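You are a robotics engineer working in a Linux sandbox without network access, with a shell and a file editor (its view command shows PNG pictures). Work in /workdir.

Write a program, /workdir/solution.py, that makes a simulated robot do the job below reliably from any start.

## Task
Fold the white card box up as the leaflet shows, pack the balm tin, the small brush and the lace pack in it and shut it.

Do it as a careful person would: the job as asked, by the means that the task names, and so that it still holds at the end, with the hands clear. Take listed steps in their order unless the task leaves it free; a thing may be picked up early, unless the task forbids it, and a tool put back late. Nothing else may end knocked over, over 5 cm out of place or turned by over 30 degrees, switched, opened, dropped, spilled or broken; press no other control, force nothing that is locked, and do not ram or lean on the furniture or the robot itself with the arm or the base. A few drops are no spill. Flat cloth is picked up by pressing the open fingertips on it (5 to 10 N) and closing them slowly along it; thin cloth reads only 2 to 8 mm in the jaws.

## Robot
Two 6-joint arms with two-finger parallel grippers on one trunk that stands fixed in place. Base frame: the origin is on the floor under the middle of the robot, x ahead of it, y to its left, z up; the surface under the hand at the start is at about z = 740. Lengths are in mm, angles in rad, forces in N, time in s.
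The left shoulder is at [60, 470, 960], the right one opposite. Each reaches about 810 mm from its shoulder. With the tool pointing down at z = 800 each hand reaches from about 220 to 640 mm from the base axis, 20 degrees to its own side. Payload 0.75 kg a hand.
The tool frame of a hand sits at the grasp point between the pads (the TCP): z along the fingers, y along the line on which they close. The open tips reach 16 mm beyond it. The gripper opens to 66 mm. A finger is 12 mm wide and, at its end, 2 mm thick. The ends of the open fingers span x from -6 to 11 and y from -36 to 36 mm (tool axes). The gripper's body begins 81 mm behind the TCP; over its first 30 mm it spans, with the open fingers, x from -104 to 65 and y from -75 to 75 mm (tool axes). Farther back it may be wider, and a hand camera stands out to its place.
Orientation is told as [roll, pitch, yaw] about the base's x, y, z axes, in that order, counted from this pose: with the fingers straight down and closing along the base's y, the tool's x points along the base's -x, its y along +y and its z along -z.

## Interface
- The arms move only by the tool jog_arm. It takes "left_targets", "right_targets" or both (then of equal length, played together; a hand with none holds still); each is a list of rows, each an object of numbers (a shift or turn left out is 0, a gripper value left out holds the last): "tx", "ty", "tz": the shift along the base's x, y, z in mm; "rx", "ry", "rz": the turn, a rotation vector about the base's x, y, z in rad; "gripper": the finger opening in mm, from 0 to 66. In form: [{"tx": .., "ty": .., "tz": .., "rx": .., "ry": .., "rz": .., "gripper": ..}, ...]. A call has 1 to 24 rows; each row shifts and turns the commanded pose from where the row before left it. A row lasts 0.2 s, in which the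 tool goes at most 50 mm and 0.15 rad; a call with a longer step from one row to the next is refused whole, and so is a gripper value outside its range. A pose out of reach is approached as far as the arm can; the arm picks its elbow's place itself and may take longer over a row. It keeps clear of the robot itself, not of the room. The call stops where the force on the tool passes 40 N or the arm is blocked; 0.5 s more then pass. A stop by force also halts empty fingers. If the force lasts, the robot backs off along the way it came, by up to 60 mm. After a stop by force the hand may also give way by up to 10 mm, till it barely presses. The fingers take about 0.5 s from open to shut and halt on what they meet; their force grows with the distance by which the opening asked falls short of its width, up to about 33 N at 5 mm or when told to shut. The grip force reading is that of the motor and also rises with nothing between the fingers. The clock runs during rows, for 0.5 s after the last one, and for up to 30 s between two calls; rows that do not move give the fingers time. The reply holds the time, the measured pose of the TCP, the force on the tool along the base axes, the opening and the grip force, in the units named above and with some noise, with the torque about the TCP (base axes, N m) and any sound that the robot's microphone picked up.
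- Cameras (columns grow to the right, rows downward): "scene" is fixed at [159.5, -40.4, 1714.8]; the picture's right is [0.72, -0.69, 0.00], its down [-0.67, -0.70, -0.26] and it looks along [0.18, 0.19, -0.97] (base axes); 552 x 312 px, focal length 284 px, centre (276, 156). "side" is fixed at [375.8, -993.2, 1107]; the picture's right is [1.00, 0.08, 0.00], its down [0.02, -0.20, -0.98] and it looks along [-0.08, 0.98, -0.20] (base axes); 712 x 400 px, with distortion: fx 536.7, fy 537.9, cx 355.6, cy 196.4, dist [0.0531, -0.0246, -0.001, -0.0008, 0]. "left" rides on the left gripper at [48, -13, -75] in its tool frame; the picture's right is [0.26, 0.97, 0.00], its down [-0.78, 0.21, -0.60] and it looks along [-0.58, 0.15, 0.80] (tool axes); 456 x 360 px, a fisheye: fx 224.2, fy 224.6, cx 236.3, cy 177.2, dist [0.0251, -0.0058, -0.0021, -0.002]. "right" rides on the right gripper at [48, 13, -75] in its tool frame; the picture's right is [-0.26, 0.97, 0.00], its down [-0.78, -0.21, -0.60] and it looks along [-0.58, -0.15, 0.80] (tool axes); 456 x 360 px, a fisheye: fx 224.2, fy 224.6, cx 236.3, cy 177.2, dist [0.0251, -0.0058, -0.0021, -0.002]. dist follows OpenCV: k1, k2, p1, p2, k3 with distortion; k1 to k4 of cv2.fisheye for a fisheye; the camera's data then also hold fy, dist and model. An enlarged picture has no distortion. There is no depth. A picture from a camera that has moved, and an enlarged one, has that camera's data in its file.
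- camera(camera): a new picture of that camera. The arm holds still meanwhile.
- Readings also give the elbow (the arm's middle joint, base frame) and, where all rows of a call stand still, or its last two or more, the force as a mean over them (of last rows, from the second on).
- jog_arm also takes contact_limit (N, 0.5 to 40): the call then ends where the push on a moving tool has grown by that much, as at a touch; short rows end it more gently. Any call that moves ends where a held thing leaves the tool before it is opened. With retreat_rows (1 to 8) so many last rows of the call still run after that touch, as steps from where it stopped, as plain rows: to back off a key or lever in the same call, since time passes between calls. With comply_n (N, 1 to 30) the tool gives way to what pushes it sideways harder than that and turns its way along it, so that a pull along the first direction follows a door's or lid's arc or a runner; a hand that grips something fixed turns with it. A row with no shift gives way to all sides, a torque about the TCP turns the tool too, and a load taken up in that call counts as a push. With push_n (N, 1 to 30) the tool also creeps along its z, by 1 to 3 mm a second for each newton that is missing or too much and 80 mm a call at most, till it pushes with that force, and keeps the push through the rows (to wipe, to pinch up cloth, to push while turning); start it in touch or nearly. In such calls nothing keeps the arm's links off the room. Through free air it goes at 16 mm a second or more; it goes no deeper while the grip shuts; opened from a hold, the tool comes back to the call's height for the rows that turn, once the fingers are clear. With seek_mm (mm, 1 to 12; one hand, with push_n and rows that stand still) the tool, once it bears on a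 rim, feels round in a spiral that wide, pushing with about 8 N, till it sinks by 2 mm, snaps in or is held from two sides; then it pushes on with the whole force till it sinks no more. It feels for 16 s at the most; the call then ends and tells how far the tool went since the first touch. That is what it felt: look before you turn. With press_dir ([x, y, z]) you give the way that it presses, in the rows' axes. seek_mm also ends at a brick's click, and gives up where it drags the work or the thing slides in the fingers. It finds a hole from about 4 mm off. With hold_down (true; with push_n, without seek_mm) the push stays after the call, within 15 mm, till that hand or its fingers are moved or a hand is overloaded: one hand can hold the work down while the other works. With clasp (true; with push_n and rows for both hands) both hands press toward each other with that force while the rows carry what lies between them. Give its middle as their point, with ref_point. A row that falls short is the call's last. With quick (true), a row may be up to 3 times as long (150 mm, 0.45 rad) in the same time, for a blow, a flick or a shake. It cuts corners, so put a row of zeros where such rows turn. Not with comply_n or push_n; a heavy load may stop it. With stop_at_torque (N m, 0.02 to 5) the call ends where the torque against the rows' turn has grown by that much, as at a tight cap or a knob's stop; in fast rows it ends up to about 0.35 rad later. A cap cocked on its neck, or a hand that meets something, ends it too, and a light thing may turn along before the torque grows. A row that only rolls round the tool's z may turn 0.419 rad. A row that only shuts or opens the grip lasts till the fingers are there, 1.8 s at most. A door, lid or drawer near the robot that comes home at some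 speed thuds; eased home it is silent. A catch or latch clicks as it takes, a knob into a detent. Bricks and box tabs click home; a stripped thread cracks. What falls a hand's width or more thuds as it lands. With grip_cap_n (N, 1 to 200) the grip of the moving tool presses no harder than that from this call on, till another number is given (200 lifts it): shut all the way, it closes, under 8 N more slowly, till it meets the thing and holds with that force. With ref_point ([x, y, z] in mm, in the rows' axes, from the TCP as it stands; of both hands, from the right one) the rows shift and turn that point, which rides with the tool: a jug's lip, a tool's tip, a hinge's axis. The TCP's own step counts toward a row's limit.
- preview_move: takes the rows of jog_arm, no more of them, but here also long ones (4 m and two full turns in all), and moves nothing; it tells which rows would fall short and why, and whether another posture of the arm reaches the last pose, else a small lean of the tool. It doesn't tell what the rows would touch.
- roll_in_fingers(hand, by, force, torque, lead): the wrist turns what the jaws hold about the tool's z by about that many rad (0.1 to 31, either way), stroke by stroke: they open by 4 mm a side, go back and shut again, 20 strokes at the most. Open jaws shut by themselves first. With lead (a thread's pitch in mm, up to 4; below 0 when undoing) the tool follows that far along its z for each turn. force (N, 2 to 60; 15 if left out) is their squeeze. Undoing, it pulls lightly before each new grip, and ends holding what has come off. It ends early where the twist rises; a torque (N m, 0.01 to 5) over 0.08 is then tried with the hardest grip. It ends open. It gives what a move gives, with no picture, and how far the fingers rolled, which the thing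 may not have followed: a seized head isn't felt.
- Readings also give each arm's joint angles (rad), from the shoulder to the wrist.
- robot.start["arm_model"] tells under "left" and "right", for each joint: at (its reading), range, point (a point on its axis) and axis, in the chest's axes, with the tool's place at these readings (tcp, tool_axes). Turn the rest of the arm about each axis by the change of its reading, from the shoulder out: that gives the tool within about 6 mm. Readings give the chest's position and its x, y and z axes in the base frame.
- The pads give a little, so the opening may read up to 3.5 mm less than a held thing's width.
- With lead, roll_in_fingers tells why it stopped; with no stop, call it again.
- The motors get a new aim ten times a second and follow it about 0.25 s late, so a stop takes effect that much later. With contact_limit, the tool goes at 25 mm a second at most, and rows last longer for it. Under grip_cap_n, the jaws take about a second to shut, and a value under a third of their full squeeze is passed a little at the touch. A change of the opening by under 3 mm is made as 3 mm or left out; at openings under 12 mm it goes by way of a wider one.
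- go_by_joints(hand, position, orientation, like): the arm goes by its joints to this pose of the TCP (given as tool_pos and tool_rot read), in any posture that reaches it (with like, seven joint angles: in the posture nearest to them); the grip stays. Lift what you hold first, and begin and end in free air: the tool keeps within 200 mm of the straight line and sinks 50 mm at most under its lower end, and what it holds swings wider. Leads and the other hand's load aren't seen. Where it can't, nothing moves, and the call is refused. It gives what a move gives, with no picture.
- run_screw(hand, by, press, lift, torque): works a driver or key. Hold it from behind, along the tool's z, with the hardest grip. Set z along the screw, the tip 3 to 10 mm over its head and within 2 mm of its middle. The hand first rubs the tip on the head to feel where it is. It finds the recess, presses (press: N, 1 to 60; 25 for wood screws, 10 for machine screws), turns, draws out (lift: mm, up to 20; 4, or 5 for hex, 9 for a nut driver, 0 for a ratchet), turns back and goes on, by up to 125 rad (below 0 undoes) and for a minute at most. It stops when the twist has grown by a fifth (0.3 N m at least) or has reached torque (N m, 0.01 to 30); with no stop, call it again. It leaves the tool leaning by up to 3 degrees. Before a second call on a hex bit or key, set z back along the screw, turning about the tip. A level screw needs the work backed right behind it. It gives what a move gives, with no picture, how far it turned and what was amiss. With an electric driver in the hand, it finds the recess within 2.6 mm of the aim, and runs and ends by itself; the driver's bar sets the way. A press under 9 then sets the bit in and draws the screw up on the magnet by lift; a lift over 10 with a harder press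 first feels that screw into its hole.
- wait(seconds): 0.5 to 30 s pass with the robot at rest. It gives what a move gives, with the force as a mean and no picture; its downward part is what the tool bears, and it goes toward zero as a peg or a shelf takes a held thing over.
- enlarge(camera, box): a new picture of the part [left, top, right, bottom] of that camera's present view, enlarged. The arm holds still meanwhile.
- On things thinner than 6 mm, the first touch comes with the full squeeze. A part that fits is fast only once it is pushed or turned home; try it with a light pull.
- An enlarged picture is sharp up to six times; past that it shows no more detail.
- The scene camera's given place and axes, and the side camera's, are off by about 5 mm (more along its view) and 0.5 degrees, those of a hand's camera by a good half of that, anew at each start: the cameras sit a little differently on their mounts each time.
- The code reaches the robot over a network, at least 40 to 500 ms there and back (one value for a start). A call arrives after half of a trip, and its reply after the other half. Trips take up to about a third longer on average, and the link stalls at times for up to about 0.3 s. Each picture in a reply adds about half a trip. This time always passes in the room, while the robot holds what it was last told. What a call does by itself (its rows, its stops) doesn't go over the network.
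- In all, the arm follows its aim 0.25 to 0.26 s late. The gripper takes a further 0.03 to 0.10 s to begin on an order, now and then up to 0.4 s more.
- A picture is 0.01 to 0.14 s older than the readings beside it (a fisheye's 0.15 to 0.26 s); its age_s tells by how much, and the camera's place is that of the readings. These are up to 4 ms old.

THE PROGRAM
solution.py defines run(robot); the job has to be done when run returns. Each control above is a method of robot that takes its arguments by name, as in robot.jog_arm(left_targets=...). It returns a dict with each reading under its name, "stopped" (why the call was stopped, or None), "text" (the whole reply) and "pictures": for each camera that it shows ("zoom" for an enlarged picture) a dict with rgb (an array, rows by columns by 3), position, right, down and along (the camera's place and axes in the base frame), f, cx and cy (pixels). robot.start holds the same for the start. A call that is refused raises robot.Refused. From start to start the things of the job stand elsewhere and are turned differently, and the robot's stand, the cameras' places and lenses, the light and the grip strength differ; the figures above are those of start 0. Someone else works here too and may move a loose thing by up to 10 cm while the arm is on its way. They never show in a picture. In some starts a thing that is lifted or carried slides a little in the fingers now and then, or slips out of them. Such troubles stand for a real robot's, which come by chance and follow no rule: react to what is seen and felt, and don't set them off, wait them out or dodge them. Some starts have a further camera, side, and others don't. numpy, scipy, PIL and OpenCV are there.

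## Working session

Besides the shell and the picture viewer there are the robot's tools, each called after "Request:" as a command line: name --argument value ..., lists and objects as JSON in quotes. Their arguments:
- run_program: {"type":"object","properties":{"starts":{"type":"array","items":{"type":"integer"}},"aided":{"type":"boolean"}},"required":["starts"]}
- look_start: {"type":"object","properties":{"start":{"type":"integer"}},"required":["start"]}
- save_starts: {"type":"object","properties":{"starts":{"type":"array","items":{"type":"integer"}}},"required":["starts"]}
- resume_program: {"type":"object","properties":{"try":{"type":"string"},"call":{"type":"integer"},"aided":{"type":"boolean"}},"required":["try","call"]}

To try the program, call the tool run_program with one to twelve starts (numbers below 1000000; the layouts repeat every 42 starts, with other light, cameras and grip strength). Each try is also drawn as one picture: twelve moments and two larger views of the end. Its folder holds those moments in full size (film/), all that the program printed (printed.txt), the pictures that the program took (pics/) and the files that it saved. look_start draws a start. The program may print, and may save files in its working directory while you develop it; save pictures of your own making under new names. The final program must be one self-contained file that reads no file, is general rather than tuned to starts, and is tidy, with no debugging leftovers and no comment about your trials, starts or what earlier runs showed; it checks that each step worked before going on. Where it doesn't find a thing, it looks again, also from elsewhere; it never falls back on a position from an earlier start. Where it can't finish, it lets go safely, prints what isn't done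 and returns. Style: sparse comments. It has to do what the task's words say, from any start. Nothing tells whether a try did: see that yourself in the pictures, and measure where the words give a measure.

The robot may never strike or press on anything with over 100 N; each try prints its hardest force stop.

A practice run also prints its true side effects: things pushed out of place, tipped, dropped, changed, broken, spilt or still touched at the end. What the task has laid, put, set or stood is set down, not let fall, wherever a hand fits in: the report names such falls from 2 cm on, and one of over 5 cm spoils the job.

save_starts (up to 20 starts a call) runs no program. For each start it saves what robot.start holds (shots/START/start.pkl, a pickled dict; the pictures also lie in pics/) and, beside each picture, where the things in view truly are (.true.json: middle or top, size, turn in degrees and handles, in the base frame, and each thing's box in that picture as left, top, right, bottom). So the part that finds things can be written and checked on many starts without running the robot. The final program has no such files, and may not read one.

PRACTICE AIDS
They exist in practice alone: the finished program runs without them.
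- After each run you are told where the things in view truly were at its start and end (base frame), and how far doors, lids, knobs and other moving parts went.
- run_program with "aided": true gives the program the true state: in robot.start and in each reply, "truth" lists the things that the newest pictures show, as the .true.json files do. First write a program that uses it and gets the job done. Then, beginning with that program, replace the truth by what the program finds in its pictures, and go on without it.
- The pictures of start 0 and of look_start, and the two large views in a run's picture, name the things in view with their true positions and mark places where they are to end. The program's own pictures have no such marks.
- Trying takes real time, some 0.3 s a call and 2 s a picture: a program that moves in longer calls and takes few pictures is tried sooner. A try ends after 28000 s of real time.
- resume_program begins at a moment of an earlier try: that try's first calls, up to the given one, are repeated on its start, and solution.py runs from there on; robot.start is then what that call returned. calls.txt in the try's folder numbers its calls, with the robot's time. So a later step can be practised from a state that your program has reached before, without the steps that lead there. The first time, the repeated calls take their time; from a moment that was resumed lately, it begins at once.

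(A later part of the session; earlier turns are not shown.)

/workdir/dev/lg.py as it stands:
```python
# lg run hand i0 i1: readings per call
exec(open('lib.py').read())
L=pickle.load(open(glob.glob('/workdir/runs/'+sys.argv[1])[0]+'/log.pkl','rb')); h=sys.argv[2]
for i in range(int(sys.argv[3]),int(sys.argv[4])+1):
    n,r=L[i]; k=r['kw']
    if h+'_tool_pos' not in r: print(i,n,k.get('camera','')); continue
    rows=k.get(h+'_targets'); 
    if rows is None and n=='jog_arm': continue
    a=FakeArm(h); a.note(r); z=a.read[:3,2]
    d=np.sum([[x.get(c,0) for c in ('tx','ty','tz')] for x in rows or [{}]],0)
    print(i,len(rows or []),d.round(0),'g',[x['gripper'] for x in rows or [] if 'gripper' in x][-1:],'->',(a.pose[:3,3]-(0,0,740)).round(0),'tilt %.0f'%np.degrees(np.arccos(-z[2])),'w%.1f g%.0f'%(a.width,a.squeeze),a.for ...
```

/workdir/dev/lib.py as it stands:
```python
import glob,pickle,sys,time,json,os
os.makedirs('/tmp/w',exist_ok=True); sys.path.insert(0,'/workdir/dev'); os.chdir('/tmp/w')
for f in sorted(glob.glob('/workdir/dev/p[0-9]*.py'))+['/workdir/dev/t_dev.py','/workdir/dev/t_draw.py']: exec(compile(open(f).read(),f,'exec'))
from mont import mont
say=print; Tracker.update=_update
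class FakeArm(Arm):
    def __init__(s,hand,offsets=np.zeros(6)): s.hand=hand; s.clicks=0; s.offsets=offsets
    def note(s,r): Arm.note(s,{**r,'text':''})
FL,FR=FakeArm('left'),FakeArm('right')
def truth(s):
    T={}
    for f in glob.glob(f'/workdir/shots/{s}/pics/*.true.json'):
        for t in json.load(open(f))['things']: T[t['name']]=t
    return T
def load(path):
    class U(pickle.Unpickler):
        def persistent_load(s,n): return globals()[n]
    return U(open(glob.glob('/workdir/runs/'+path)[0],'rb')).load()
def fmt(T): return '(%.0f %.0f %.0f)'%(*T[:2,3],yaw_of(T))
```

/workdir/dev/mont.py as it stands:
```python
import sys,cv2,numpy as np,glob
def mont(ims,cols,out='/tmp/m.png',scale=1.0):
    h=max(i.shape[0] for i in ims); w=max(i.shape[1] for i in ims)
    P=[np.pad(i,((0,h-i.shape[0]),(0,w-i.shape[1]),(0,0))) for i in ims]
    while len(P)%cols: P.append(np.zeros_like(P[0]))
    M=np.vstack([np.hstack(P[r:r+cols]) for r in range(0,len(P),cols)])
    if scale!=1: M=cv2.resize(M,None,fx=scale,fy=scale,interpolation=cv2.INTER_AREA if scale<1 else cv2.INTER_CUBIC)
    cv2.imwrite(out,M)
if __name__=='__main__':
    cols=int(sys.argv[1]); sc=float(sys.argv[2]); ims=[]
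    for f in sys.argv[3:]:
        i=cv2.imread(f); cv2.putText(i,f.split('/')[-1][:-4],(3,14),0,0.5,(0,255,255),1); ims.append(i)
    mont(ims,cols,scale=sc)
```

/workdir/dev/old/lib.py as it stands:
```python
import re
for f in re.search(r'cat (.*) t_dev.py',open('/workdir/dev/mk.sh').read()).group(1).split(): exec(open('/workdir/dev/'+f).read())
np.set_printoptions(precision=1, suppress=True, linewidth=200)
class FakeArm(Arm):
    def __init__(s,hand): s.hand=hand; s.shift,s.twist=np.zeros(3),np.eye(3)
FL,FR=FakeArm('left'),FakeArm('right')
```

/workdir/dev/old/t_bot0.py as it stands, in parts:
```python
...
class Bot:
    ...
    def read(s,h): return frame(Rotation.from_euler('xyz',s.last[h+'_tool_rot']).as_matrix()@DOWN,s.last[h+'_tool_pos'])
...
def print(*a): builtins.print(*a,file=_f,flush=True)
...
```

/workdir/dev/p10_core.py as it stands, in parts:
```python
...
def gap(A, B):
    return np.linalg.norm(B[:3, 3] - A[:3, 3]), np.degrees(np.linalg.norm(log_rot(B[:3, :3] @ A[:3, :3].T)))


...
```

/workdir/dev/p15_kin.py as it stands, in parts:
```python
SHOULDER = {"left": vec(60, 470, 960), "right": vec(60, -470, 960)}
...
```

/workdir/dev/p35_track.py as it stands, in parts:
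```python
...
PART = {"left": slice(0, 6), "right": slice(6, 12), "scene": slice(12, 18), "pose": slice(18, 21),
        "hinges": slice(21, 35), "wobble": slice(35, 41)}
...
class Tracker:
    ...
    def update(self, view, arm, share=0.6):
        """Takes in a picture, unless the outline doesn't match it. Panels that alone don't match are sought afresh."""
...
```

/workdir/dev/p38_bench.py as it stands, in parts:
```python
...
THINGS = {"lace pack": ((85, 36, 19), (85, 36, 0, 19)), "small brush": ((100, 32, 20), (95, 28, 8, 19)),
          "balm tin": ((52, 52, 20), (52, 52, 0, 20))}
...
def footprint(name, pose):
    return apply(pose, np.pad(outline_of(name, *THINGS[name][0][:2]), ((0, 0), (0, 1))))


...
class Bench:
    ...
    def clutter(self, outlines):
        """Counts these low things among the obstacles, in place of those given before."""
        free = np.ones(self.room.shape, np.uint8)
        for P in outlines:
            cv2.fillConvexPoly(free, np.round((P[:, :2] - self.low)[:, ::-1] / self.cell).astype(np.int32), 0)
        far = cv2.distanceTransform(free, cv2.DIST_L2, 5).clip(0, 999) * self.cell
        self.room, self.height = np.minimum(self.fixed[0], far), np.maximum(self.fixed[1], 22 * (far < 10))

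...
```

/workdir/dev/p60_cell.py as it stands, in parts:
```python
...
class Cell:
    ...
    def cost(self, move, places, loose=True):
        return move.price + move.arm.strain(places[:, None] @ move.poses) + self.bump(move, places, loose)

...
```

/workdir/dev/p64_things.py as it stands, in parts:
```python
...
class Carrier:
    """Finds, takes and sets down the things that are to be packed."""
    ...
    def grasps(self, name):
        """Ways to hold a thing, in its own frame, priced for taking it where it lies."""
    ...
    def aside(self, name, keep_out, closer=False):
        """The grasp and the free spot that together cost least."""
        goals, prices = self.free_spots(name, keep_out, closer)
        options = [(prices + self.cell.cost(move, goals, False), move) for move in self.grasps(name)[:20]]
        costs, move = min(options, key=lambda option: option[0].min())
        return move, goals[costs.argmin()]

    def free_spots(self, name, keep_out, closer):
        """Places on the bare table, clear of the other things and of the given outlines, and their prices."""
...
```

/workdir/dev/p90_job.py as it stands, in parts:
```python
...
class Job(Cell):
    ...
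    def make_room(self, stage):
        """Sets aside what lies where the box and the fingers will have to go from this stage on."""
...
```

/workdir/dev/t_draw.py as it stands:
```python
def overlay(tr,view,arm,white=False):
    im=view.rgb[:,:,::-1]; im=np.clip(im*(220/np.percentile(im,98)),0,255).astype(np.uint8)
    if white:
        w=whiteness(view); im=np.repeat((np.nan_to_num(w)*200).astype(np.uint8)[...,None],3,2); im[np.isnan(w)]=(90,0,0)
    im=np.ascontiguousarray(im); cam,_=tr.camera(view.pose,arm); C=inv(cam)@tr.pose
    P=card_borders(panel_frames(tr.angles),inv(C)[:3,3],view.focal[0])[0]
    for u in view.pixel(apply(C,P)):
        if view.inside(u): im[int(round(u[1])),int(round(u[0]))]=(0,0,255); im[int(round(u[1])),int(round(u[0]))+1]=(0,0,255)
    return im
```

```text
truly, at the end (base frame, mm): white card box middle [327.0, -133.0, 741.0], turned 0.0 degrees; balm tin middle [378.0, -115.0, 753.0], turned 151.0 degrees; white card box inside top [327.0, -131.0, 743.0], turned 0.0 degrees; small brush middle [307.0, -157.0, 753.0], turned 4.0 degrees; lace pack middle [298.0, -102.0, 752.0], turned -177.0 degrees; brown cream jar middle [270.0, -355.0, 760.0], turned -90.0 degrees; white cream jar middle [345.0, -355.0, 760.0], turned -90.0 degrees; blue cream dauber middle [270.0, -285.0, 769.0], turned -90.0 degrees; black cream jar middle [420.0, -355.0, 760.0], turned -90.0 degrees; black cream dauber middle [345.0, -285.0, 769.0], turned -90.0 degrees; white card box wall top middle [327.0, -201.0, 791.0], turned to 86.9 degrees (shut 90.0, open 0.0); white cream dauber middle [420.0, -285.0, 769.0], turned -90.0 degrees; blue cream jar middle [495.0, -355.0, 760.0], turned -90.0 degrees; white card box left front ear middle [264.0, -201.0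, 767.0], turned to 89.6 degrees (shut 90.0, open 0.0); white card box front wall middle [327.0, -205.0, 766.0], turned to 89.4 degrees (shut 90.0, open 0.0); white card box inner wall middle [327.0, -197.0, 767.0], turned to 92.2 degrees (shut 90.0, open 0.0)
truly, parts that move: white card box right side turns from 90 (shut) to 0 (open) degrees: 0 at the start, 0 to 135.6 on the way, 89.3 at the end; white card box back wall turns from 90 (shut) to 0 (open) degrees: -0 at the start, -1.3 to 90.8 on the way, 48.7 at the end; white card box right back ear turns from 90 (shut) to 0 (open) degrees: 0 at the start, -2.3 to 168.3 on the way, 88.6 at the end; white card box front wall turns from 90 (shut) to 0 (open) degrees: -0 at the start, -0.3 to 90.7 on the way, 89.4 at the end; white card box right front ear turns from 90 (shut) to 0 (open) degrees: -0 at the start, -2.3 to 168 on the way, 89.6 at the end; white card box wall top turns from 90 (shut) to 0 (open) degrees: -0 at the start, -2.2 to 89.4 on the way, 86.9 at the end; white card box left side turns from 90 (shut) to 0 (open) degrees: 0 at the start, 0 to 142.3 on the way, 89 at the end; white card box left back ear turns from 90 (shut) to 0 (open) degrees: 0 at the start, -16.8 to 166.4 on the way, 87.5 at the end
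Stopped: the lid doesn't stay shut. Not done: shut the box.

start 4: the program ran to its end; ended at 2399 s after 1815 calls; force stops 3, the hardest at 40 N; side effects: none; picture: runs/057_start4/film.png
truly, at the start (base frame, mm): white card box middle [524.0, 321.0, 741.0], turned 3.0 degrees; balm tin middle [332.0, 61.0, 750.0], turned 148.0 degrees; white card box inside top [524.0, 323.0, 743.0], turned 3.0 degrees; small brush middle [492.0, -10.0, 750.0], turned -101.0 degrees; lace pack middle [588.0, 49.0, 749.0], turned -76.0 degrees; white card box left side middle [408.0, 315.0, 741.0], turned to 0.0 degrees (shut 90.0, open 0.0); white card box left front ear middle [413.0, 218.0, 741.0], turned to -0.0 degrees (shut 90.0, open 0.0); white card box left back ear middle [403.0, 411.0, 741.0], turned to 0.0 degrees (shut 90.0, open 0.0); white card box front wall middle [529.0, 225.0, 741.0], turned to -0.0 degrees (shut 90.0, open 0.0); white card box wall top middle [531.0, 197.0, 741.0], turned to -0.0 degrees (shut 90.0, open 0.0); white card box back wall middle [519.0, 417.0, 741.0], turned to -0.0 degrees (shut 90.0, open 0.0); white card box inner wall middle [532.0, 170.0, 741.0], turned to -0.0 degrees (shut 90.0, open 0.0); white card box left lid wing middle [409.0, 506.0, 741.0], turned to 0.0 degrees (shut 90.0, open 0.0); white card box lid middle [514.0, 508.0, 741.0], turned to -0.0 degrees (shut 90.0, open 0.0); brown cream jar middle [370.0, -255.0, 760.0], turned -90.0 degrees; white card box right side middle [640.0, 327.0, 741.0], turned to 0.0 degrees (shut 90.0, open 0.0)
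truly, at the end (base frame, mm): white card box middle [342.0, 18.0, 741.0], turned -29.0 degrees; balm tin middle [390.0, 9.0, 753.0], turned -135.0 degrees; white card box inside top [343.0, 20.0, 743.0], turned -29.0 degrees; small brush middle [306.0, 6.0, 753.0], turned -30.0 degrees; lace pack middle [327.0, 52.0, 752.0], turned 150.0 degrees; brown cream jar middle [370.0, -255.0, 760.0], turned -90.0 degrees; white cream jar middle [445.0, -255.0, 760.0], turned -90.0 degrees
truly, parts that move: white card box left side turns from 90 (shut) to 0 (open) degrees: 0 at the start, 0 to 141.3 on the way, 89.2 at the end; white card box left front ear turns from 90 (shut) to 0 (open) degrees: -0 at the start, -13.9 to 167.8 on the way, 89.6 at the end; white card box left back ear turns from 90 (shut) to 0 (open) degrees: 0 at the start, -13.9 to 168 on the way, 89.5 at the end; white card box front wall turns from 90 (shut) to 0 (open) degrees: -0 at the start, -0.6 to 90.8 on the way, 89.4 at the end; white card box wall top turns from 90 (shut) to 0 (open) degrees: -0 at the start, -2.1 to 91.8 on the way, 89.1 at the end; white card box back wall turns from 90 (shut) to 0 (open) degrees: -0 at the start, -1 to 90.5 on the way, 87.5 at the end; white card box inner wall turns from 90 (shut) to 0 (open) degrees: -0 at the start, -2.1 to 124.1 on the way, 90.1 at the end; white card box left lid wing turns from 90 (shut) to 0 (open) degrees: 0 at the start, 0 to 172 on the way, 94.4 at the end
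The box is folded, packed and shut.

start 10: the program ran to its end; ended at 2121 s after 1622 calls; force stops 4, the hardest at 40 N; side effects: none; picture: runs/057_start10/film.png
truly, at the start (base frame, mm): white card box middle [388.0, 174.0, 741.0], turned 35.0 degrees; balm tin middle [462.0, -94.0, 750.0], turned -35.0 degrees; white card box inside top [387.0, 175.0, 743.0], turned 35.0 degrees; small brush middle [313.0, -168.0, 750.0], turned 164.0 degrees; lace pack middle [619.0, -117.0, 749.0], turned -173.0 degrees; black cream dauber middle [395.0, -285.0, 769.0], turned -90.0 degrees; blue cream dauber middle [320.0, -285.0, 769.0], turned -90.0 degrees; white cream dauber middle [470.0, -285.0, 769.0], turned -90.0 degrees; white cream jar middle [395.0, -355.0, 760.0], turned -90.0 degrees; brown cream jar middle [320.0, -355.0, 760.0], turned -90.0 degrees; white card box left side middle [293.0, 106.0, 741.0], turned to -0.0 degrees (shut 90.0, open 0.0); black cream jar middle [470.0, -355.0, 760.0], turned -90.0 degrees; brown cream dauber middle [545.0, -285.0, 769.0], turned -90.0 degrees; white card box left front ear middle [349.0, 27.0, 741.0], turned to -0.0 degrees (shut 90.0, open 0.0); white card box left back ear middle [238.0, 185.0, 741.0], turned to 0.0 degrees (shut 90.0, open 0.0); white card box front wall middle [443.0, 95.0, 741.0], turned to -0.0 degrees (shut 90.0, open 0.0)
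truly, at the end (base frame, mm): white card box middle [328.0, -60.0, 741.0], turned -26.0 degrees; balm tin middle [384.0, -68.0, 753.0], turned -73.0 degrees; white card box inside top [329.0, -58.0, 743.0], turned -26.0 degrees; small brush middle [297.0, -74.0, 753.0], turned -27.0 degrees; lace pack middle [314.0, -30.0, 752.0], turned -29.0 degrees; brown cream jar middle [320.0, -355.0, 760.0], turned -90.0 degrees; white cream jar middle [395.0, -355.0, 760.0], turned -90.0 degrees; blue cream dauber middle [320.0, -285.0, 769.0], turned -90.0 degrees; black cream dauber middle [395.0, -285.0, 769.0], turned -90.0 degrees; black cream jar middle [470.0, -355.0, 760.0], turned -90.0 degrees; white cream dauber middle [470.0, -285.0, 769.0], turned -90.0 degrees
truly, parts that move: white card box left side turns from 90 (shut) to 0 (open) degrees: -0 at the start, -0 to 140.6 on the way, 89.4 at the end; white card box left front ear turns from 90 (shut) to 0 (open) degrees: -0 at the start, -11.9 to 168.6 on the way, 89.6 at the end; white card box left back ear turns from 90 (shut) to 0 (open) degrees: 0 at the start, -11.9 to 168.1 on the way, 89.7 at the end; white card box front wall turns from 90 (shut) to 0 (open) degrees: -0 at the start, -0.2 to 92.6 on the way, 89.5 at the end; white card box inner wall turns from 90 (shut) to 0 (open) degrees: 0 at the start, -3.3 to 127.8 on the way, 97.3 at the end; white card box wall top turns from 90 (shut) to 0 (open) degrees: 0 at the start, -2.4 to 83.8 on the way, 81.8 at the end; white card box lid flap turns from 90 (shut) to 0 (open) degrees: 0 at the start, 0 to 124.6 on the way, 88.4 at the end; white card box right lid wing turns from 90 (shut) to 0 (open) degrees: 0 at the start, 0 to 167.3 on the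 way, 92.6 at the end
The box is folded, packed and shut.

start 11: the program ran to its end; ended at 2230 s after 1893 calls; force stops 7, the hardest at 40 N; side effects: none; picture: runs/057_start11/film.png
truly, at the start (base frame, mm): white card box middle [395.0, 175.0, 741.0], turned 20.0 degrees; balm tin middle [304.0, -85.0, 750.0], turned 143.0 degrees; white card box inside top [395.0, 177.0, 743.0], turned 20.0 degrees; small brush middle [410.0, -126.0, 750.0], turned -70.0 degrees; lace pack middle [602.0, -130.0, 749.0], turned 176.0 degrees; white card box front wall middle [428.0, 85.0, 741.0], turned to -0.0 degrees (shut 90.0, open 0.0); white card box back wall middle [362.0, 266.0, 741.0], turned to -0.0 degrees (shut 90.0, open 0.0); white card box left side middle [286.0, 136.0, 741.0], turned to 0.0 degrees (shut 90.0, open 0.0); white card box wall top middle [438.0, 59.0, 741.0], turned to -0.0 degrees (shut 90.0, open 0.0); white card box right side middle [504.0, 215.0, 741.0], turned to 0.0 degrees (shut 90.0, open 0.0); white card box left front ear middle [319.0, 44.0, 741.0], turned to -0.0 degrees (shut 90.0, open 0.0); white card box left back ear middle [254.0, 226.0, 741.0], turned to 0.0 degrees (shut 90.0, open 0.0); white card box inner wall middle [447.0, 33.0, 741.0], turned to 0.0 degrees (shut 90.0, open 0.0); white card box right front ear middle [538.0, 123.0, 741.0], turned to -0.0 degrees (shut 90.0, open 0.0); white card box right back ear middle [472.0, 305.0, 741.0], turned to 0.0 degrees (shut 90.0, open 0.0); white card box lid middle [331.0, 351.0, 741.0], turned to 0.0 degrees (shut 90.0, open 0.0)
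truly, at the end (base frame, mm): white card box middle [374.0, 14.0, 741.0], turned -10.0 degrees; balm tin middle [263.0, -258.0, 750.0], turned 151.0 degrees; white card box inside top [374.0, 15.0, 743.0], turned -10.0 degrees; small brush middle [495.0, -200.0, 750.0], turned -150.0 degrees; lace pack middle [602.0, -130.0, 749.0], turned 176.0 degrees; brown cream jar middle [320.0, -355.0, 760.0], turned -90.0 degrees; white cream jar middle [395.0, -355.0, 760.0], turned -90.0 degrees; blue cream dauber middle [320.0, -285.0, 769.0], turned -90.0 degrees; black cream dauber middle [395.0, -285.0, 769.0], turned -90.0 degrees; black cream jar middle [470.0, -355.0, 760.0], turned -90.0 degrees; white card box lid flap middle [420.0, 274.0, 759.0], turned to 58.0 degrees (shut 90.0, open 0.0); white card box left lid wing middle [323.0, 216.0, 760.0], turned to 94.5 degrees (shut 90.0, open 0.0); white cream dauber middle [470.0, -285.0, 769.0], turned -90.0 degrees
truly, parts that move: white card box front wall turns from 90 (shut) to 0 (open) degrees: -0 at the start, -0.3 to 92.7 on the way, 52.2 at the end; white card box back wall turns from 90 (shut) to 0 (open) degrees: -0 at the start, -1.4 to 0.6 on the way, 0 at the end; white card box left side turns from 90 (shut) to 0 (open) degrees: 0 at the start, 0 to 143 on the way, 82.2 at the end; white card box wall top turns from 90 (shut) to 0 (open) degrees: -0 at the start, -2.2 to 75 on the way, 42.4 at the end; white card box right side turns from 90 (shut) to 0 (open) degrees: 0 at the start, 0 to 140.2 on the way, 82.5 at the end; white card box left front ear turns from 90 (shut) to 0 (open) degrees: -0 at the start, -18.6 to 172 on the way, 87.1 at the end; white card box left back ear turns from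 90 (shut) to 0 (open) degrees: 0 at the start, -18.5 to 168.8 on the way, 87.3 at the end; white card box inner wall turns from 90 (shut) to 0 (open) degrees: 0 at the start, -2.9 to 124.7 on the way, 70.2 at the end
Stopped: the front wall doesn't lock. Not done: lock the front wall; raise the lid; pack the tin, the brush and the laces; shut the box.

start 13: the program ran to its end; ended at 2111 s after 1588 calls; force stops 6, the hardest at 40 N; side effects: none; picture: runs/057_start13/film.png
truly, at the start (base frame, mm): white card box middle [356.0, 211.0, 741.0], turned 11.0 degrees; balm tin middle [469.0, -12.0, 750.0], turned -2.0 degrees; white card box inside top [355.0, 213.0, 743.0], turned 11.0 degrees; small brush middle [361.0, -49.0, 750.0], turned 102.0 degrees; lace pack middle [421.0, -166.0, 749.0], turned 58.0 degrees; white card box inner wall middle [385.0, 63.0, 741.0], turned to 0.0 degrees (shut 90.0, open 0.0); white card box front wall middle [374.0, 117.0, 741.0], turned to -0.0 degrees (shut 90.0, open 0.0); white card box back wall middle [337.0, 306.0, 741.0], turned to -0.0 degrees (shut 90.0, open 0.0); white card box right side middle [470.0, 234.0, 741.0], turned to 0.0 degrees (shut 90.0, open 0.0); white card box wall top middle [380.0, 90.0, 741.0], turned to -0.0 degrees (shut 90.0, open 0.0); white card box left side middle [242.0, 189.0, 741.0], turned to 0.0 degrees (shut 90.0, open 0.0); blue cream dauber middle [320.0, -285.0, 769.0], turned -90.0 degrees; black cream dauber middle [395.0, -285.0, 769.0], turned -90.0 degrees; white card box right front ear middle [488.0, 139.0, 741.0], turned to -0.0 degrees (shut 90.0, open 0.0); white card box left front ear middle [261.0, 93.0, 741.0], turned to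 -0.0 degrees (shut 90.0, open 0.0); white card box right back ear middle [451.0, 328.0, 741.0], turned to 0.0 degrees (shut 90.0, open 0.0)
truly, at the end (base frame, mm): white card box middle [297.0, -55.0, 741.0], turned 0.0 degrees; balm tin middle [346.0, -38.0, 753.0], turned -166.0 degrees; white card box inside top [297.0, -53.0, 743.0], turned 0.0 degrees; small brush middle [283.0, -75.0, 753.0], turned -1.0 degrees; lace pack middle [270.0, -29.0, 752.0], turned -1.0 degrees; brown cream jar middle [320.0, -355.0, 760.0], turned -90.0 degrees; white cream jar middle [395.0, -355.0, 760.0], turned -90.0 degrees; blue cream dauber middle [320.0, -285.0, 769.0], turned -90.0 degrees; black cream dauber middle [395.0, -285.0, 769.0], turned -90.0 degrees; black cream jar middle [470.0, -355.0, 760.0], turned -90.0 degrees
truly, parts that move: white card box inner wall turns from 90 (shut) to 0 (open) degrees: 0 at the start, -4.1 to 123.7 on the way, 107.1 at the end; white card box front wall turns from 90 (shut) to 0 (open) degrees: -0 at the start, -0.5 to 91.1 on the way, 89.8 at the end; white card box back wall turns from 90 (shut) to 0 (open) degrees: -0 at the start, -1.1 to 90.5 on the way, 87.5 at the end; white card box right side turns from 90 (shut) to 0 (open) degrees: 0 at the start, 0 to 137.5 on the way, 89.4 at the end; white card box wall top turns from 90 (shut) to 0 (open) degrees: -0 at the start, -2.4 to 78.6 on the way, 71.6 at the end; white card box left side turns from 90 (shut) to 0 (open) degrees: 0 at the start, 0 to 140.1 on the way, 89.4 at the end; white card box right front ear turns from 90 (shut) to 0 (open) degrees: -0 at the start, -6 to 168.3 on the way, 89.6 at the end; white card box left front ear turns from 90 (shut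) to 0 (open) degrees: -0 at the start, -11.5 to 166.7 on the way, 89.6 at the end
The box is folded, packed and shut.

start 14: the program ran to its end; ended at 2698 s after 2060 calls; force stops 1, the hardest at 40 N; side effects: none; picture: runs/057_start14/film.png
truly, at the start (base frame, mm): white card box middle [318.0, 256.0, 741.0], turned 9.0 degrees; balm tin middle [324.0, 25.0, 750.0], turned -163.0 degrees; white card box inside top [317.0, 258.0, 743.0], turned 9.0 degrees; small brush middle [521.0, -21.0, 750.0], turned 144.0 degrees; lace pack middle [411.0, -73.0, 749.0], turned -93.0 degrees; white card box right back ear middle [418.0, 368.0, 741.0], turned to 0.0 degrees (shut 90.0, open 0.0); white card box right side middle [432.0, 274.0, 741.0], turned to 0.0 degrees (shut 90.0, open 0.0); white card box back wall middle [303.0, 352.0, 741.0], turned to -0.0 degrees (shut 90.0, open 0.0); white card box right lid wing middle [393.0, 460.0, 741.0], turned to 0.0 degrees (shut 90.0, open 0.0); white card box inner wall middle [340.0, 107.0, 741.0], turned to -0.0 degrees (shut 90.0, open 0.0); white card box lid middle [289.0, 442.0, 741.0], turned to -0.0 degrees (shut 90.0, open 0.0); white card box right front ear middle [447.0, 177.0, 741.0], turned to -0.0 degrees (shut 90.0, open 0.0); white card box wall top middle [336.0, 134.0, 741.0], turned to -0.0 degrees (shut 90.0, open 0.0); white card box front wall middle [332.0, 161.0, 741.0], turned to -0.0 degrees (shut 90.0, open 0.0); white card box left back ear middle [189.0, 334.0, 741.0], turned to 0.0 degrees (shut 90.0, open 0.0); white card box left side middle [203.0, 239.0, 741.0], turned to 0.0 degrees (shut 90.0, open 0.0)
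truly, at the end (base frame, mm): white card box middle [302.0, -4.0, 741.0], turned 1.0 degrees; balm tin middle [354.0, 11.0, 753.0], turned 126.0 degrees; white card box inside top [302.0, -2.0, 743.0], turned 1.0 degrees; small brush middle [281.0, -34.0, 753.0], turned 2.0 degrees; lace pack middle [271.0, 17.0, 752.0], turned 2.0 degrees; brown cream jar middle [270.0, -305.0, 760.0], turned -90.0 degrees; white cream jar middle [345.0, -305.0, 760.0], turned -90.0 degrees; black cream jar middle [420.0, -305.0, 760.0], turned -90.0 degrees; blue cream dauber middle [270.0, -235.0, 769.0], turned -90.0 degrees; black cream dauber middle [345.0, -235.0, 769.0], turned -90.0 degrees; white cream dauber middle [420.0, -235.0, 769.0], turned -90.0 degrees; blue cream jar middle [495.0, -305.0, 760.0], turned -90.0 degrees
truly, parts that move: white card box right back ear turns from 90 (shut) to 0 (open) degrees: 0 at the start, -7 to 166.5 on the way, 89.4 at the end; white card box right side turns from 90 (shut) to 0 (open) degrees: 0 at the start, 0 to 138.6 on the way, 89.4 at the end; white card box back wall turns from 90 (shut) to 0 (open) degrees: -0 at the start, -1.5 to 90.6 on the way, 87.4 at the end; white card box right lid wing turns from 90 (shut) to 0 (open) degrees: 0 at the start, 0 to 168.1 on the way, 93 at the end; white card box inner wall turns from 90 (shut) to 0 (open) degrees: -0 at the start, -0 to 125.9 on the way, 101.1 at the end; white card box lid turns from 90 (shut) to 0 (open) degrees: -0 at the start, -0.9 to 92.5 on the way, 92.5 at the end; white card box right front ear turns from 90 (shut) to 0 (open) degrees: -0 at the start, -7 to 166.9 on the way, 89.6 at the end; white card box wall top turns from 90 (shut) to 0 (open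) degrees: -0 at the start, -2.5 to 80.6 on the way, 77.9 at the end
The box is folded, packed and shut.
```

```bash
cd /workdir; cat > dev/f.sh <<'EOF'
# f.sh run from to
grep -v -E "look [lrs] ok|held thing" /workdir/runs/$1/out.txt | sed -n "/${2:-.}/,/${3:-ZZZ}/p" | cut -c1-${4:-160}
EOF
for s in 35 6; do echo == $s; sh dev/f.sh 057_start$s | grep -v -E "ear [fb]ear|MARK" | tail -32; done
```

```text
== 35
#212 STUCK the small brush can't be picked up
END  | 339 240 741 -21 0 [ 311.  -299.4    7.5] [252.  -56.5   8.5] [ 412.5 -396.5    8.5]
== 6
sideL #142 -0 16 28 38 70 81 #245 f1 p0.0 (460 327 28) (501 337 32)
#353 STOP 2 (left hand): the force on the tool 
sideR #249 0 19 29 34 40 66 74 77 79 80 #494 f1 p0.0 (500 337 32) (429 316 22)
#494 shift (429 316 22) (410 330 -27) 2.2
wingL #511 3/0 9/6 23 33 62 86 95 #669 f0 p0.5 (407 333 -27) (475 310 -33)
#669 shift (475 310 -33) (470 315 9) 2.9
#749 STOP 2 (left hand): the force on the tool 
#793 STOP 1 (left hand): the force on the tool 
wingR #683 0 19 30 44/41 67 74 92 #834 f1 p-0.5 (469 316 9) (434 301 21)
flap #837 -0 5 17 27 38 62 #936 f1 p0.0 (434 300 21) (460 237 19)
#936 shift (460 237 19) (455 240 -36) 1.9
#1051 STOP 2 (left hand): the force on the tool 
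inner #950 0 10 21 31 44/41 58 #1081 f0 p0.0 (452 238 -36) (476 268 -36)
#1086 shift (476 268 -36) (365 15 -9) 8.6
#1117 look r BAD 62/124 err -8 4 -1
#1152 look l BAD 17/159 err 5 -5 0
#1167 look r BAD 35/134 err -5 3 -1
#1203 look r BAD 20/173 err 5 -7 -1
#1304 shift (372 25 -6) (380 30 -27) 6.9
#1331 look r BAD 88/148 err -5 1 -0
#1331 front est 0 58 sideL=82 fearL=84 | 385 31 741 -27 0
#1345 front est 33 39 front=42 inner=21 fearL=88 | 388 30 741 -26 0
#1373 squeezed [ 57.2 -64.6  27.4] w13.9 g13 Fz7 | front=90 top=41 inner=124 sideR=87 sideL=87 fearL=90 | 385 28 742 -27 0
#1404 TEXT ['heard: click, click']
#1425 shift (380 29 -27) (365 30 -9) 2.2
#1442 look r BAD 30/135 err -4 2 0 top 79/88?1 inner 100/91?1
#1480 lowered [  0.4 224.  119.6] w1.7 g33 Fz-0 | top=88 inner=91 back=25 lid=13 flap=50 sideR=89 sideL=90 | 372 33 741 -9 0
#1484 curled [  0.3 226.6  73.3] w1.7 g33 Fz4 | back=23 lid=16 flap=125 | 373 34 759 -9 14
#1489 stood 24 7 63 lid=14 flap=64 | 373 24 741 -8 0
#1492 small brush cost 25.3
#1611 STUCK the small brush can't be picked up
END front=89 top=88 inner=91 back=24 lid=14 flap=64 sideR=89 fearR=90 bearR=87 wingR=91 sideL=90 fearL=90 bearL=87 wingL=94 | 373 24 741 -8 0 [249.7 -81.    7.5
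```

```bash
cd /workdir/dev; python3 lg.py 057_start35 left 150 212 | cut -c1-130 | head -40; python3 lg.py 057_start35 right 150 175 | cut -c1-130; echo; python3 lg.py 057_start6 left 1492 1530 | cut -c1-130;  python3 lg.py 057_start6 right 1492 1530 | cut -c1-130
```

```text
151 camera right
162 camera right
172 camera right
183 camera right
194 camera right
205 camera right
150 1 [  0.  -0. -17.] g [66.0] -> [558.  90.  85.] tilt 49 w65.9 g0 [-12. -12.   2.] 
151 camera right
152 2 [  2.  -0. -44.] g [56.0] -> [564.  94.  63.] tilt 50 w56.2 g0 [-15. -14.   9.] 
153 1 [ -3.  -4. -22.] g [56.0] -> [563.  93.  58.] tilt 50 w56.2 g0 [-12. -12.   9.] 
154 1 [ -2.  -3. -17.] g [56.0] -> [559.  88.  41.] tilt 49 w56.2 g0 [-5. -5.  8.] 
155 1 [1. 2. 1.] g [56.0] -> [559.  88.  41.] tilt 49 w56.2 g0 [-18. -19.   9.] 
156 1 [  2.   2. -19.] g [] -> [559.  87.  40.] tilt 49 w56.2 g0 [-7. -8.  6.] 
157 1 [  2.   2. -19.] g [] -> [559.  87.  39.] tilt 49 w56.2 g0 [-16. -16.   9.] 
158 2 [-2.  1. 70.] g [] -> [551.  82.  65.] tilt 45 w56.2 g0 [ 4.  3. -6.] 
159 3 [ 7.  7. 54.] g [66.0] -> [560.  93. 120.] tilt 51 w65.9 g0 [ 5.  6. -4.] 
160 1 [ -1.  -2. -34.] g [66.0] -> [561.  93. 110.] tilt 51 w65.9 g0 [-10. -10.   1.] 
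161 1 [ -2.  -2. -24.] g [66.0] -> [560.  91.  84.] tilt 48 w65.9 g0 [-11. -12.   2.] 
162 camera right
163 2 [  0.  -2. -43.] g [56.0] -> [560.  90.  50.] tilt 49 w56.2 g0 [-12. -12.   6.] 
164 1 [ 1. -2. -9.] g [56.0] -> [561.  92.  52.] tilt 50 w56.2 g0 [-20. -20.   9.] 
165 1 [ -1.  -3. -11.] g [56.0] -> [560.  88.  43.] tilt 49 w56.2 g0 [-6. -6.  7.] 
166 1 [  1.   0. -22.] g [] -> [559.  88.  40.] tilt 49 w56.2 g0 [-6. -7.  8.] 
167 1 [  2.   1. -19.] g [] -> [560.  86.  38.] tilt 49 w56.2 g0 [-6. -6.  7.] 
168 2 [-2.  1. 70.] g [] -> [552.  82.  64.] tilt 45 w56.2 g0 [ 3.  2. -5.] 
169 3 [ 5.  7. 55.] g [66.0] -> [559.  88. 121.] tilt 48 w65.9 g0 [ 0. -0. -2.] 
170 1 [ -0.   2. -36.] g [66.0] -> [560.  90. 107.] tilt 48 w65.9 g0 [-12. -12.   2.] 
171 1 [ -1.  -0. -21.] g [66.0] -> [559.  91.  87.] tilt 47 w65.9 g0 [-12. -12.   2.] 
172 camera right
173 2 [  1.  -1. -46.] g [56.0] -> [564.  94.  64.] tilt 50 w56.2 g0 [ -9. -12.  10.] 
174 1 [ -4.  -4. -23.] g [56.0] -> [560.  90.  46.] tilt 49 w56.2 g0 [-7. -6.  8.] 
175 1 [ 1. -1. -4.] g [56.0] -> [560.  89.  45.] tilt 49 w56.2 g0 [-18. -21.   9.] 

1492 enlarge scene
1493 24 [ 334. -290. -172.] g [66.0] -> [614. 184. 188.] tilt 31 w66.0 g0 [-9.  6. -0.] 
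1494 4 [ 58. -51. -31.] g [66.0] -> [672. 133. 159.] tilt 36 w66.0 g0 [-15.   8.  -0.] 
1495 3 [  7.  -7. -85.] g [66.0] -> [675. 130. 102.] tilt 34 w66.0 g0 [-14.   8.   1.] 
1496 1 [  3.  -4. -27.] g [66.0] -> [678. 128.  84.] tilt 33 w66.0 g0 [-17.   9.   0.] 
1497 1 [ 0. -2. -9.] g [66.0] -> [678. 129.  80.] tilt 33 w66.0 g0 [-16.   8.   0.] 
1498 1 [ 0. -2. -6.] g [66.0] -> [678. 129.  78.] tilt 33 w66.0 g0 [-11.   6.   1.] 
1499 camera left
1500 2 [  6.  -1. -48.] g [56.0] -> [684. 131.  56.] tilt 34 w56.1 g0 [ 5. -3.  2.] 
1501 1 [  0.  -3. -25.] g [56.0] -> [684. 131.  49.] tilt 34 w56.1 g0 [-4.  1.  2.] 
1502 1 [  1.  -3. -19.] g [56.0] -> [686. 132.  41.] tilt 35 w56.1 g0 [ 3. -1.  3.] 
1503 1 [ -1.  -4. -11.] g [56.0] -> [686. 132.  38.] tilt 35 w56.1 g0 [ 2. -2.  4.] 
1504 1 [ -2.  -4. -28.] g [] -> [686. 132.  29.] tilt 35 w56.1 g0 [ 2. -2.  3.] 
1505 1 [ -1.  -4. -19.] g [] -> [684. 133.  17.] tilt 34 w56.1 g0 [-5.  3.  4.] 
1506 2 [ 0.  0. 70.] g [] -> [680. 136.  59.] tilt 32 w56.1 g0 [ 1. -0. -4.] 
1507 4 [  4.  -7. 110.] g [66.0] -> [687. 136. 169.] tilt 36 w66.0 g0 [ 2. -2. -4.] 
1508 3 [ -2.  -8. -94.] g [66.0] -> [690. 135. 151.] tilt 38 w66.0 g0 [ 7. -3.  1.] 
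1509 3 [ -4.  -7. -76.] g [66.0] -> [688. 135. 124.] tilt 37 w66.0 g0 [ 3. -0.  3.] 
1510 2 [ -3.  -7. -49.] g [66.0] -> [687. 135. 109.] tilt 36 w66.0 g0 [ 2. -2.  4.] 
1511 1 [ -2.  -7. -34.] g [66.0] -> [686. 134.  98.] tilt 36 w66.0 g0 [0. 0. 2.] 
1512 camera left
1513 2 [  1.  -6. -67.] g [56.0] -> [685. 134.  58.] tilt 35 w56.1 g0 [-8.  6.  2.] 
1514 1 [  1.  -6. -28.] g [56.0] -> [685. 134.  48.] tilt 35 w56.1 g0 [-12.   6.   1.] 
1515 1 [  1.  -6. -18.] g [56.0] -> [686. 134.  38.] tilt 35 w56.1 g0 [-8.  5.  2.] 
1516 1 [-0. -5. -8.] g [56.0] -> [687. 132.  39.] tilt 35 w56.1 g0 [-7.  4.  3.] 
1517 1 [ -1.  -4. -28.] g [] -> [686. 133.  28.] tilt 35 w56.1 g0 [-12.   7.   3.] 
1518 1 [  0.  -5. -17.] g [] -> [685. 133.  17.] tilt 35 w56.1 g0 [-14.   7.   3.] 
1519 2 [ 0.  0. 70.] g [] -> [684. 133.  66.] tilt 33 w56.1 g0 [-1. -0. -5.] 
1520 24 [  4.  -2. 106.] g [66.0] -> [690. 128. 192.] tilt 37 w66.0 g0 [-2.  1.  2.] 
1521 24 [-4. -5. -2.] g [66.0] -> [688. 130. 189.] tilt 36 w66.0 g0 [-3.  1.  1.] 
1522 9 [ 1.  2. -1.] g [66.0] -> [686. 131. 177.] tilt 35 w66.0 g0 [ 1. -1. -1.] 
1523 19 [  -4.   -4. -102.] g [66.0] -> [685. 129.  96.] tilt 33 w66.0 g0 [-16.  10.   1.] 
1524 2 [  1.  -0. -19.] g [66.0] -> [686. 129.  94.] tilt 33 w66.0 g0 [-17.  10.   1.] 
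1525 2 [  0.  -0. -17.] g [66.0] -> [687. 129.  93.] tilt 33 w66.0 g0 [-17.   9.   0.] 
1526 2 [ -1.  -0. -16.] g [66.0] -> [689. 129.  92.] tilt 34 w66.0 g0 [ 4. -3.  2.] 
1527 camera left
1528 2 [ -4.  -2. -59.] g [56.0] -> [691. 129.  84.] tilt 34 w56.1 g0 [-4.  2.  3.] 
1529 2 [ -5.  -2. -51.] g [56.0] -> [692. 129.  79.] tilt 34 w56.1 g0 [ 4. -2.  2.] 
1530 2 [ -6.  -3. -46.] g [56.0] -> [692. 130.  71.] tilt 34 w56.1 g0 [ 4. -3.  3.] 
1492 enlarge scene
1499 camera left
1512 camera left
1527 camera left
```

```bash
cd /workdir/dev; cat > d24.py <<'EOF'
exec(open('lib.py').read())
np.set_printoptions(precision=2,suppress=True,linewidth=200)
for run,h,idx in (('057_start35','right',range(150,159)),('057_start6','left',range(1498,1507))):
    L=pickle.load(open(f'/workdir/runs/{run}/log.pkl','rb'))
    for i in idx:
        r=L[i][1]
        if h+'_tool_pos' not in r: continue
        a=FakeArm(h); a.note(r); w=a.read[:3,3]-199.7*a.read[:3,2]
        print(i,a.joints,'span %.0f'%np.linalg.norm(w-SHOULDER[h]),[k for k in r if k not in ('kw','pictures','true') and not k.startswith(('left','right','chest'))])
EOF
python3 d24.py; sed -n '152,156p' /workdir/runs/057_start35/calls.txt | cut -c1-400; ls /workdir/runs/057_start35 /workdir/runs/057_start6
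```

```text
150 [ 0.83  1.13  0.65  0.13  0.51 -0.16] span 590 ['stopped', 't', 'truth']
152 [ 0.83  1.2   0.61  0.12  0.46 -0.15] span 593 ['stopped', 't', 'truth']
153 [ 0.83  1.2   0.62  0.12  0.46 -0.16] span 592 ['stopped', 't', 'truth']
154 [ 0.83  1.2   0.66  0.12  0.43 -0.16] span 590 ['stopped', 't', 'truth']
155 [ 0.83  1.2   0.66  0.12  0.43 -0.15] span 589 ['stopped', 't', 'truth']
156 [ 0.83  1.2   0.67  0.12  0.43 -0.15] span 589 ['stopped', 't', 'truth']
157 [ 0.83  1.2   0.67  0.12  0.42 -0.15] span 589 ['stopped', 't', 'truth']
158 [ 0.83  1.13  0.69  0.12  0.53 -0.15] span 588 ['stopped', 't', 'truth']
1498 [0.49 1.07 0.68 0.04 0.82 3.06] span 589 ['stopped', 't', 'stops so far', 'truth']
1500 [0.49 1.1  0.7  0.05 0.74 3.06] span 587 ['stopped', 't', 'stops so far', 'truth']
1501 [0.49 1.11 0.7  0.05 0.73 3.06] span 586 ['stopped', 't', 'stops so far', 'truth']
1502 [0.48 1.13 0.7  0.06 0.7  3.06] span 587 ['stopped', 't', 'stops so far', 'truth']
1503 [0.48 1.13 0.7  0.06 0.7  3.06] span 587 ['stopped', 't', 'stops so far', 'truth']
1504 [0.48 1.15 0.71 0.06 0.68 3.06] span 586 ['stopped', 't', 'stops so far', 'truth']
1505 [0.48 1.17 0.71 0.06 0.67 3.06] span 586 ['stopped', 't', 'stops so far', 'truth']
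1506 [0.48 1.09 0.7  0.06 0.78 3.06] span 586 ['stopped', 't', 'stops so far', 'truth']
152 199.1 s jog_arm
153 199.9 s jog_arm
154 200.8 s jog_arm
155 201.6 s jog_arm
156 202.4 s jog_arm
/workdir/runs/057_start35:
calls.txt
film
film.png
log.pkl
mark_cal.pkl
out.txt
pics
printed.txt
solution.py

/workdir/runs/057_start6:
calls.txt
film
film.png
log.pkl
mark_bearL.pkl
mark_bearR.pkl
mark_cal.pkl
mark_ears.pkl
mark_fearL.pkl
mark_fearR.pkl
mark_flap.pkl
mark_front.pkl
mark_inner.pkl
mark_room.pkl
mark_sideL.pkl
mark_sideR.pkl
mark_stood.pkl
mark_wingL.pkl
mark_wingR.pkl
out.txt
pics
printed.txt
solution.py
```

```bash
cd /workdir/dev; cat > d25.py <<'EOF'
exec(open('lib.py').read())
def swept_of(j):
    got={}
    Carrier.search=lambda s,n:True
    Carrier.clear=lambda s,k:got.update(k=k)
    j.cleared={}; j.make_room(0); return got['k']
ims=[]
for run in sys.argv[1:]:
    j=load(run+'/mark_cal.pkl')['job']
    for a in j.arms: a.offsets=j.box.x[PART[a.hand]]
    K=swept_of(j); j.bench.clutter([]); c=Carrier(j); tree=cKDTree(K[:,:2])
    im=np.dstack([(j.bench.room>0)*120+60]*3).astype(np.uint8); px=lambda P:np.round((P[...,:2]-j.bench.low)[...,::-1]/j.bench.cell).astype(np.int32)
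    for p in px(K): cv2.circle(im,tuple(map(int,p)),1,(255,255,255),-1)
    for name in sorted(THINGS,key=lambda n:j.things[n][1,3]):
        cv2.polylines(im,[px(footprint(name,j.things[name]))],True,(0,0,255))
        if tree.query(footprint(name,j.things[name])[:,:2])[0].min()>14: continue
        move,goal=c.aside(name,K); goals,prices=c.free_spots(name,K,False); k=np.argmin([gap(g,goal)[0]+gap(g,goal)[1] for g in goals])
        print(run,name,fmt(j.things[name]),move.arm.hand,'grasp %.1f'%move.price,fmt(goal),'spot %.1f put %.1f'%(prices[k],j.cost(move,goal[None],False)[0]-move.price),'best grasp %.1f'%c.grasps(name)[0].price)
        j.things[name]=goal; cv2.polylines(im,[px(footprint(name,goal))],True,(0,255,0))
    ims.append(np.ascontiguousarray(im[::-1,::-1]))
mont(ims,3,scale=1)
EOF
python3 d25.py 057_start{35,6,3,7,5,20,2,4,10,11,13,14}
```

```text
057_start35 lace pack (379 -131 66) right grasp 0.5 (523 -164 -120) spot 1.1 put 0.0 best grasp 0.0
057_start35 balm tin (310 -5 -8) right grasp 0.0 (577 -290 60) spot 2.4 put 0.7 best grasp 0.0
057_start35 small brush (556 94 60) left grasp 34.7 (595 88 0) spot 2.3 put 3.7 best grasp 23.2
057_start6 balm tin (430 -14 -8) right grasp 1.9 (355 -254 -90) spot 4.0 put 0.0 best grasp 0.6
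057_start6 small brush (550 61 10) left grasp 5.6 (679 124 -30) spot 5.4 put 19.0 best grasp 5.6
057_start3 small brush (301 -41 40) right grasp 0.5 (634 -326 0) spot 3.3 put 0.4 best grasp 0.0
057_start3 lace pack (472 82 68) right grasp 11.0 (616 -200 60) spot 3.0 put 0.5 best grasp 1.3
057_start7 lace pack (325 -188 40) right grasp 0.0 (526 -218 -90) spot 1.2 put 0.0 best grasp 0.0
057_start7 balm tin (436 -176 -8) right grasp 0.5 (400 -236 90) spot 0.6 put 0.0 best grasp 0.0
057_start7 small brush (478 -71 122) right grasp 2.0 (616 -308 0) spot 2.3 put 0.0 best grasp 1.9
057_start5 small brush (463 -77 102) right grasp 1.0 (643 -236 60) spot 2.7 put 3.7 best grasp 0.6
057_start5 balm tin (328 -23 -8) right grasp 0.0 (247 -236 180) spot 1.7 put 0.4 best grasp 0.0
057_start20 small brush (328 -74 26) right grasp 0.5 (592 -236 0) spot 2.6 put 0.0 best grasp 0.0
057_start20 balm tin (295 13 -8) right grasp 0.5 (538 -128 -30) spot 2.4 put 0.2 best grasp 0.0
057_start20 lace pack (460 28 146) right grasp 13.5 (628 -362 90) spot 3.1 put 0.1 best grasp 1.0
057_start2 small brush (370 -128 58) right grasp 0.0 (580 -326 -120) spot 1.7 put 0.1 best grasp 0.0
057_start2 balm tin (511 -41 -8) right grasp 1.9 (364 -236 -120) spot 1.4 put 0.0 best grasp 1.9
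057_start4 small brush (484 -11 80) right grasp 2.7 (571 -92 30) spot 2.2 put 0.8 best grasp 2.6
057_start4 lace pack (586 49 104) left grasp 8.7 (607 34 120) spot 3.9 put 8.9 best grasp 8.7
057_start4 balm tin (328 61 -8) right grasp 0.8 (283 -236 180) spot 2.1 put 0.0 best grasp 0.0
057_start10 small brush (319 -164 164) right grasp 0.0 (499 -200 0) spot 1.1 put 0.0 best grasp 0.0
057_start10 balm tin (469 -92 -8) right grasp 0.5 (355 -236 -120) spot 1.1 put 0.0 best grasp 0.5
057_start11 small brush (406 -122 112) right grasp 0.0 (493 -200 30) spot 0.7 put 0.0 best grasp 0.0
057_start11 balm tin (301 -83 -8) right grasp 0.0 (259 -254 0) spot 1.2 put 0.0 best grasp 0.0
057_start13 lace pack (427 -164 58) right grasp 0.0 (484 -200 -90) spot 0.4 put 0.0 best grasp 0.0
057_start13 small brush (364 -41 102) right grasp 0.5 (592 -218 60) spot 2.4 put 0.4 best grasp 0.0
057_start13 balm tin (475 -8 -8) right grasp 1.9 (556 -110 -30) spot 1.9 put 0.1 best grasp 1.9
057_start14 lace pack (418 -74 86) right grasp 0.5 (532 -164 60) spot 1.2 put 0.0 best grasp 0.0
057_start14 small brush (523 -17 144) left grasp 5.9 (604 34 150) spot 3.0 put 13.4 best grasp 5.9
057_start14 balm tin (331 25 -8) right grasp 0.5 (586 -272 -90) spot 2.6 put 0.0 best grasp 0.0
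```

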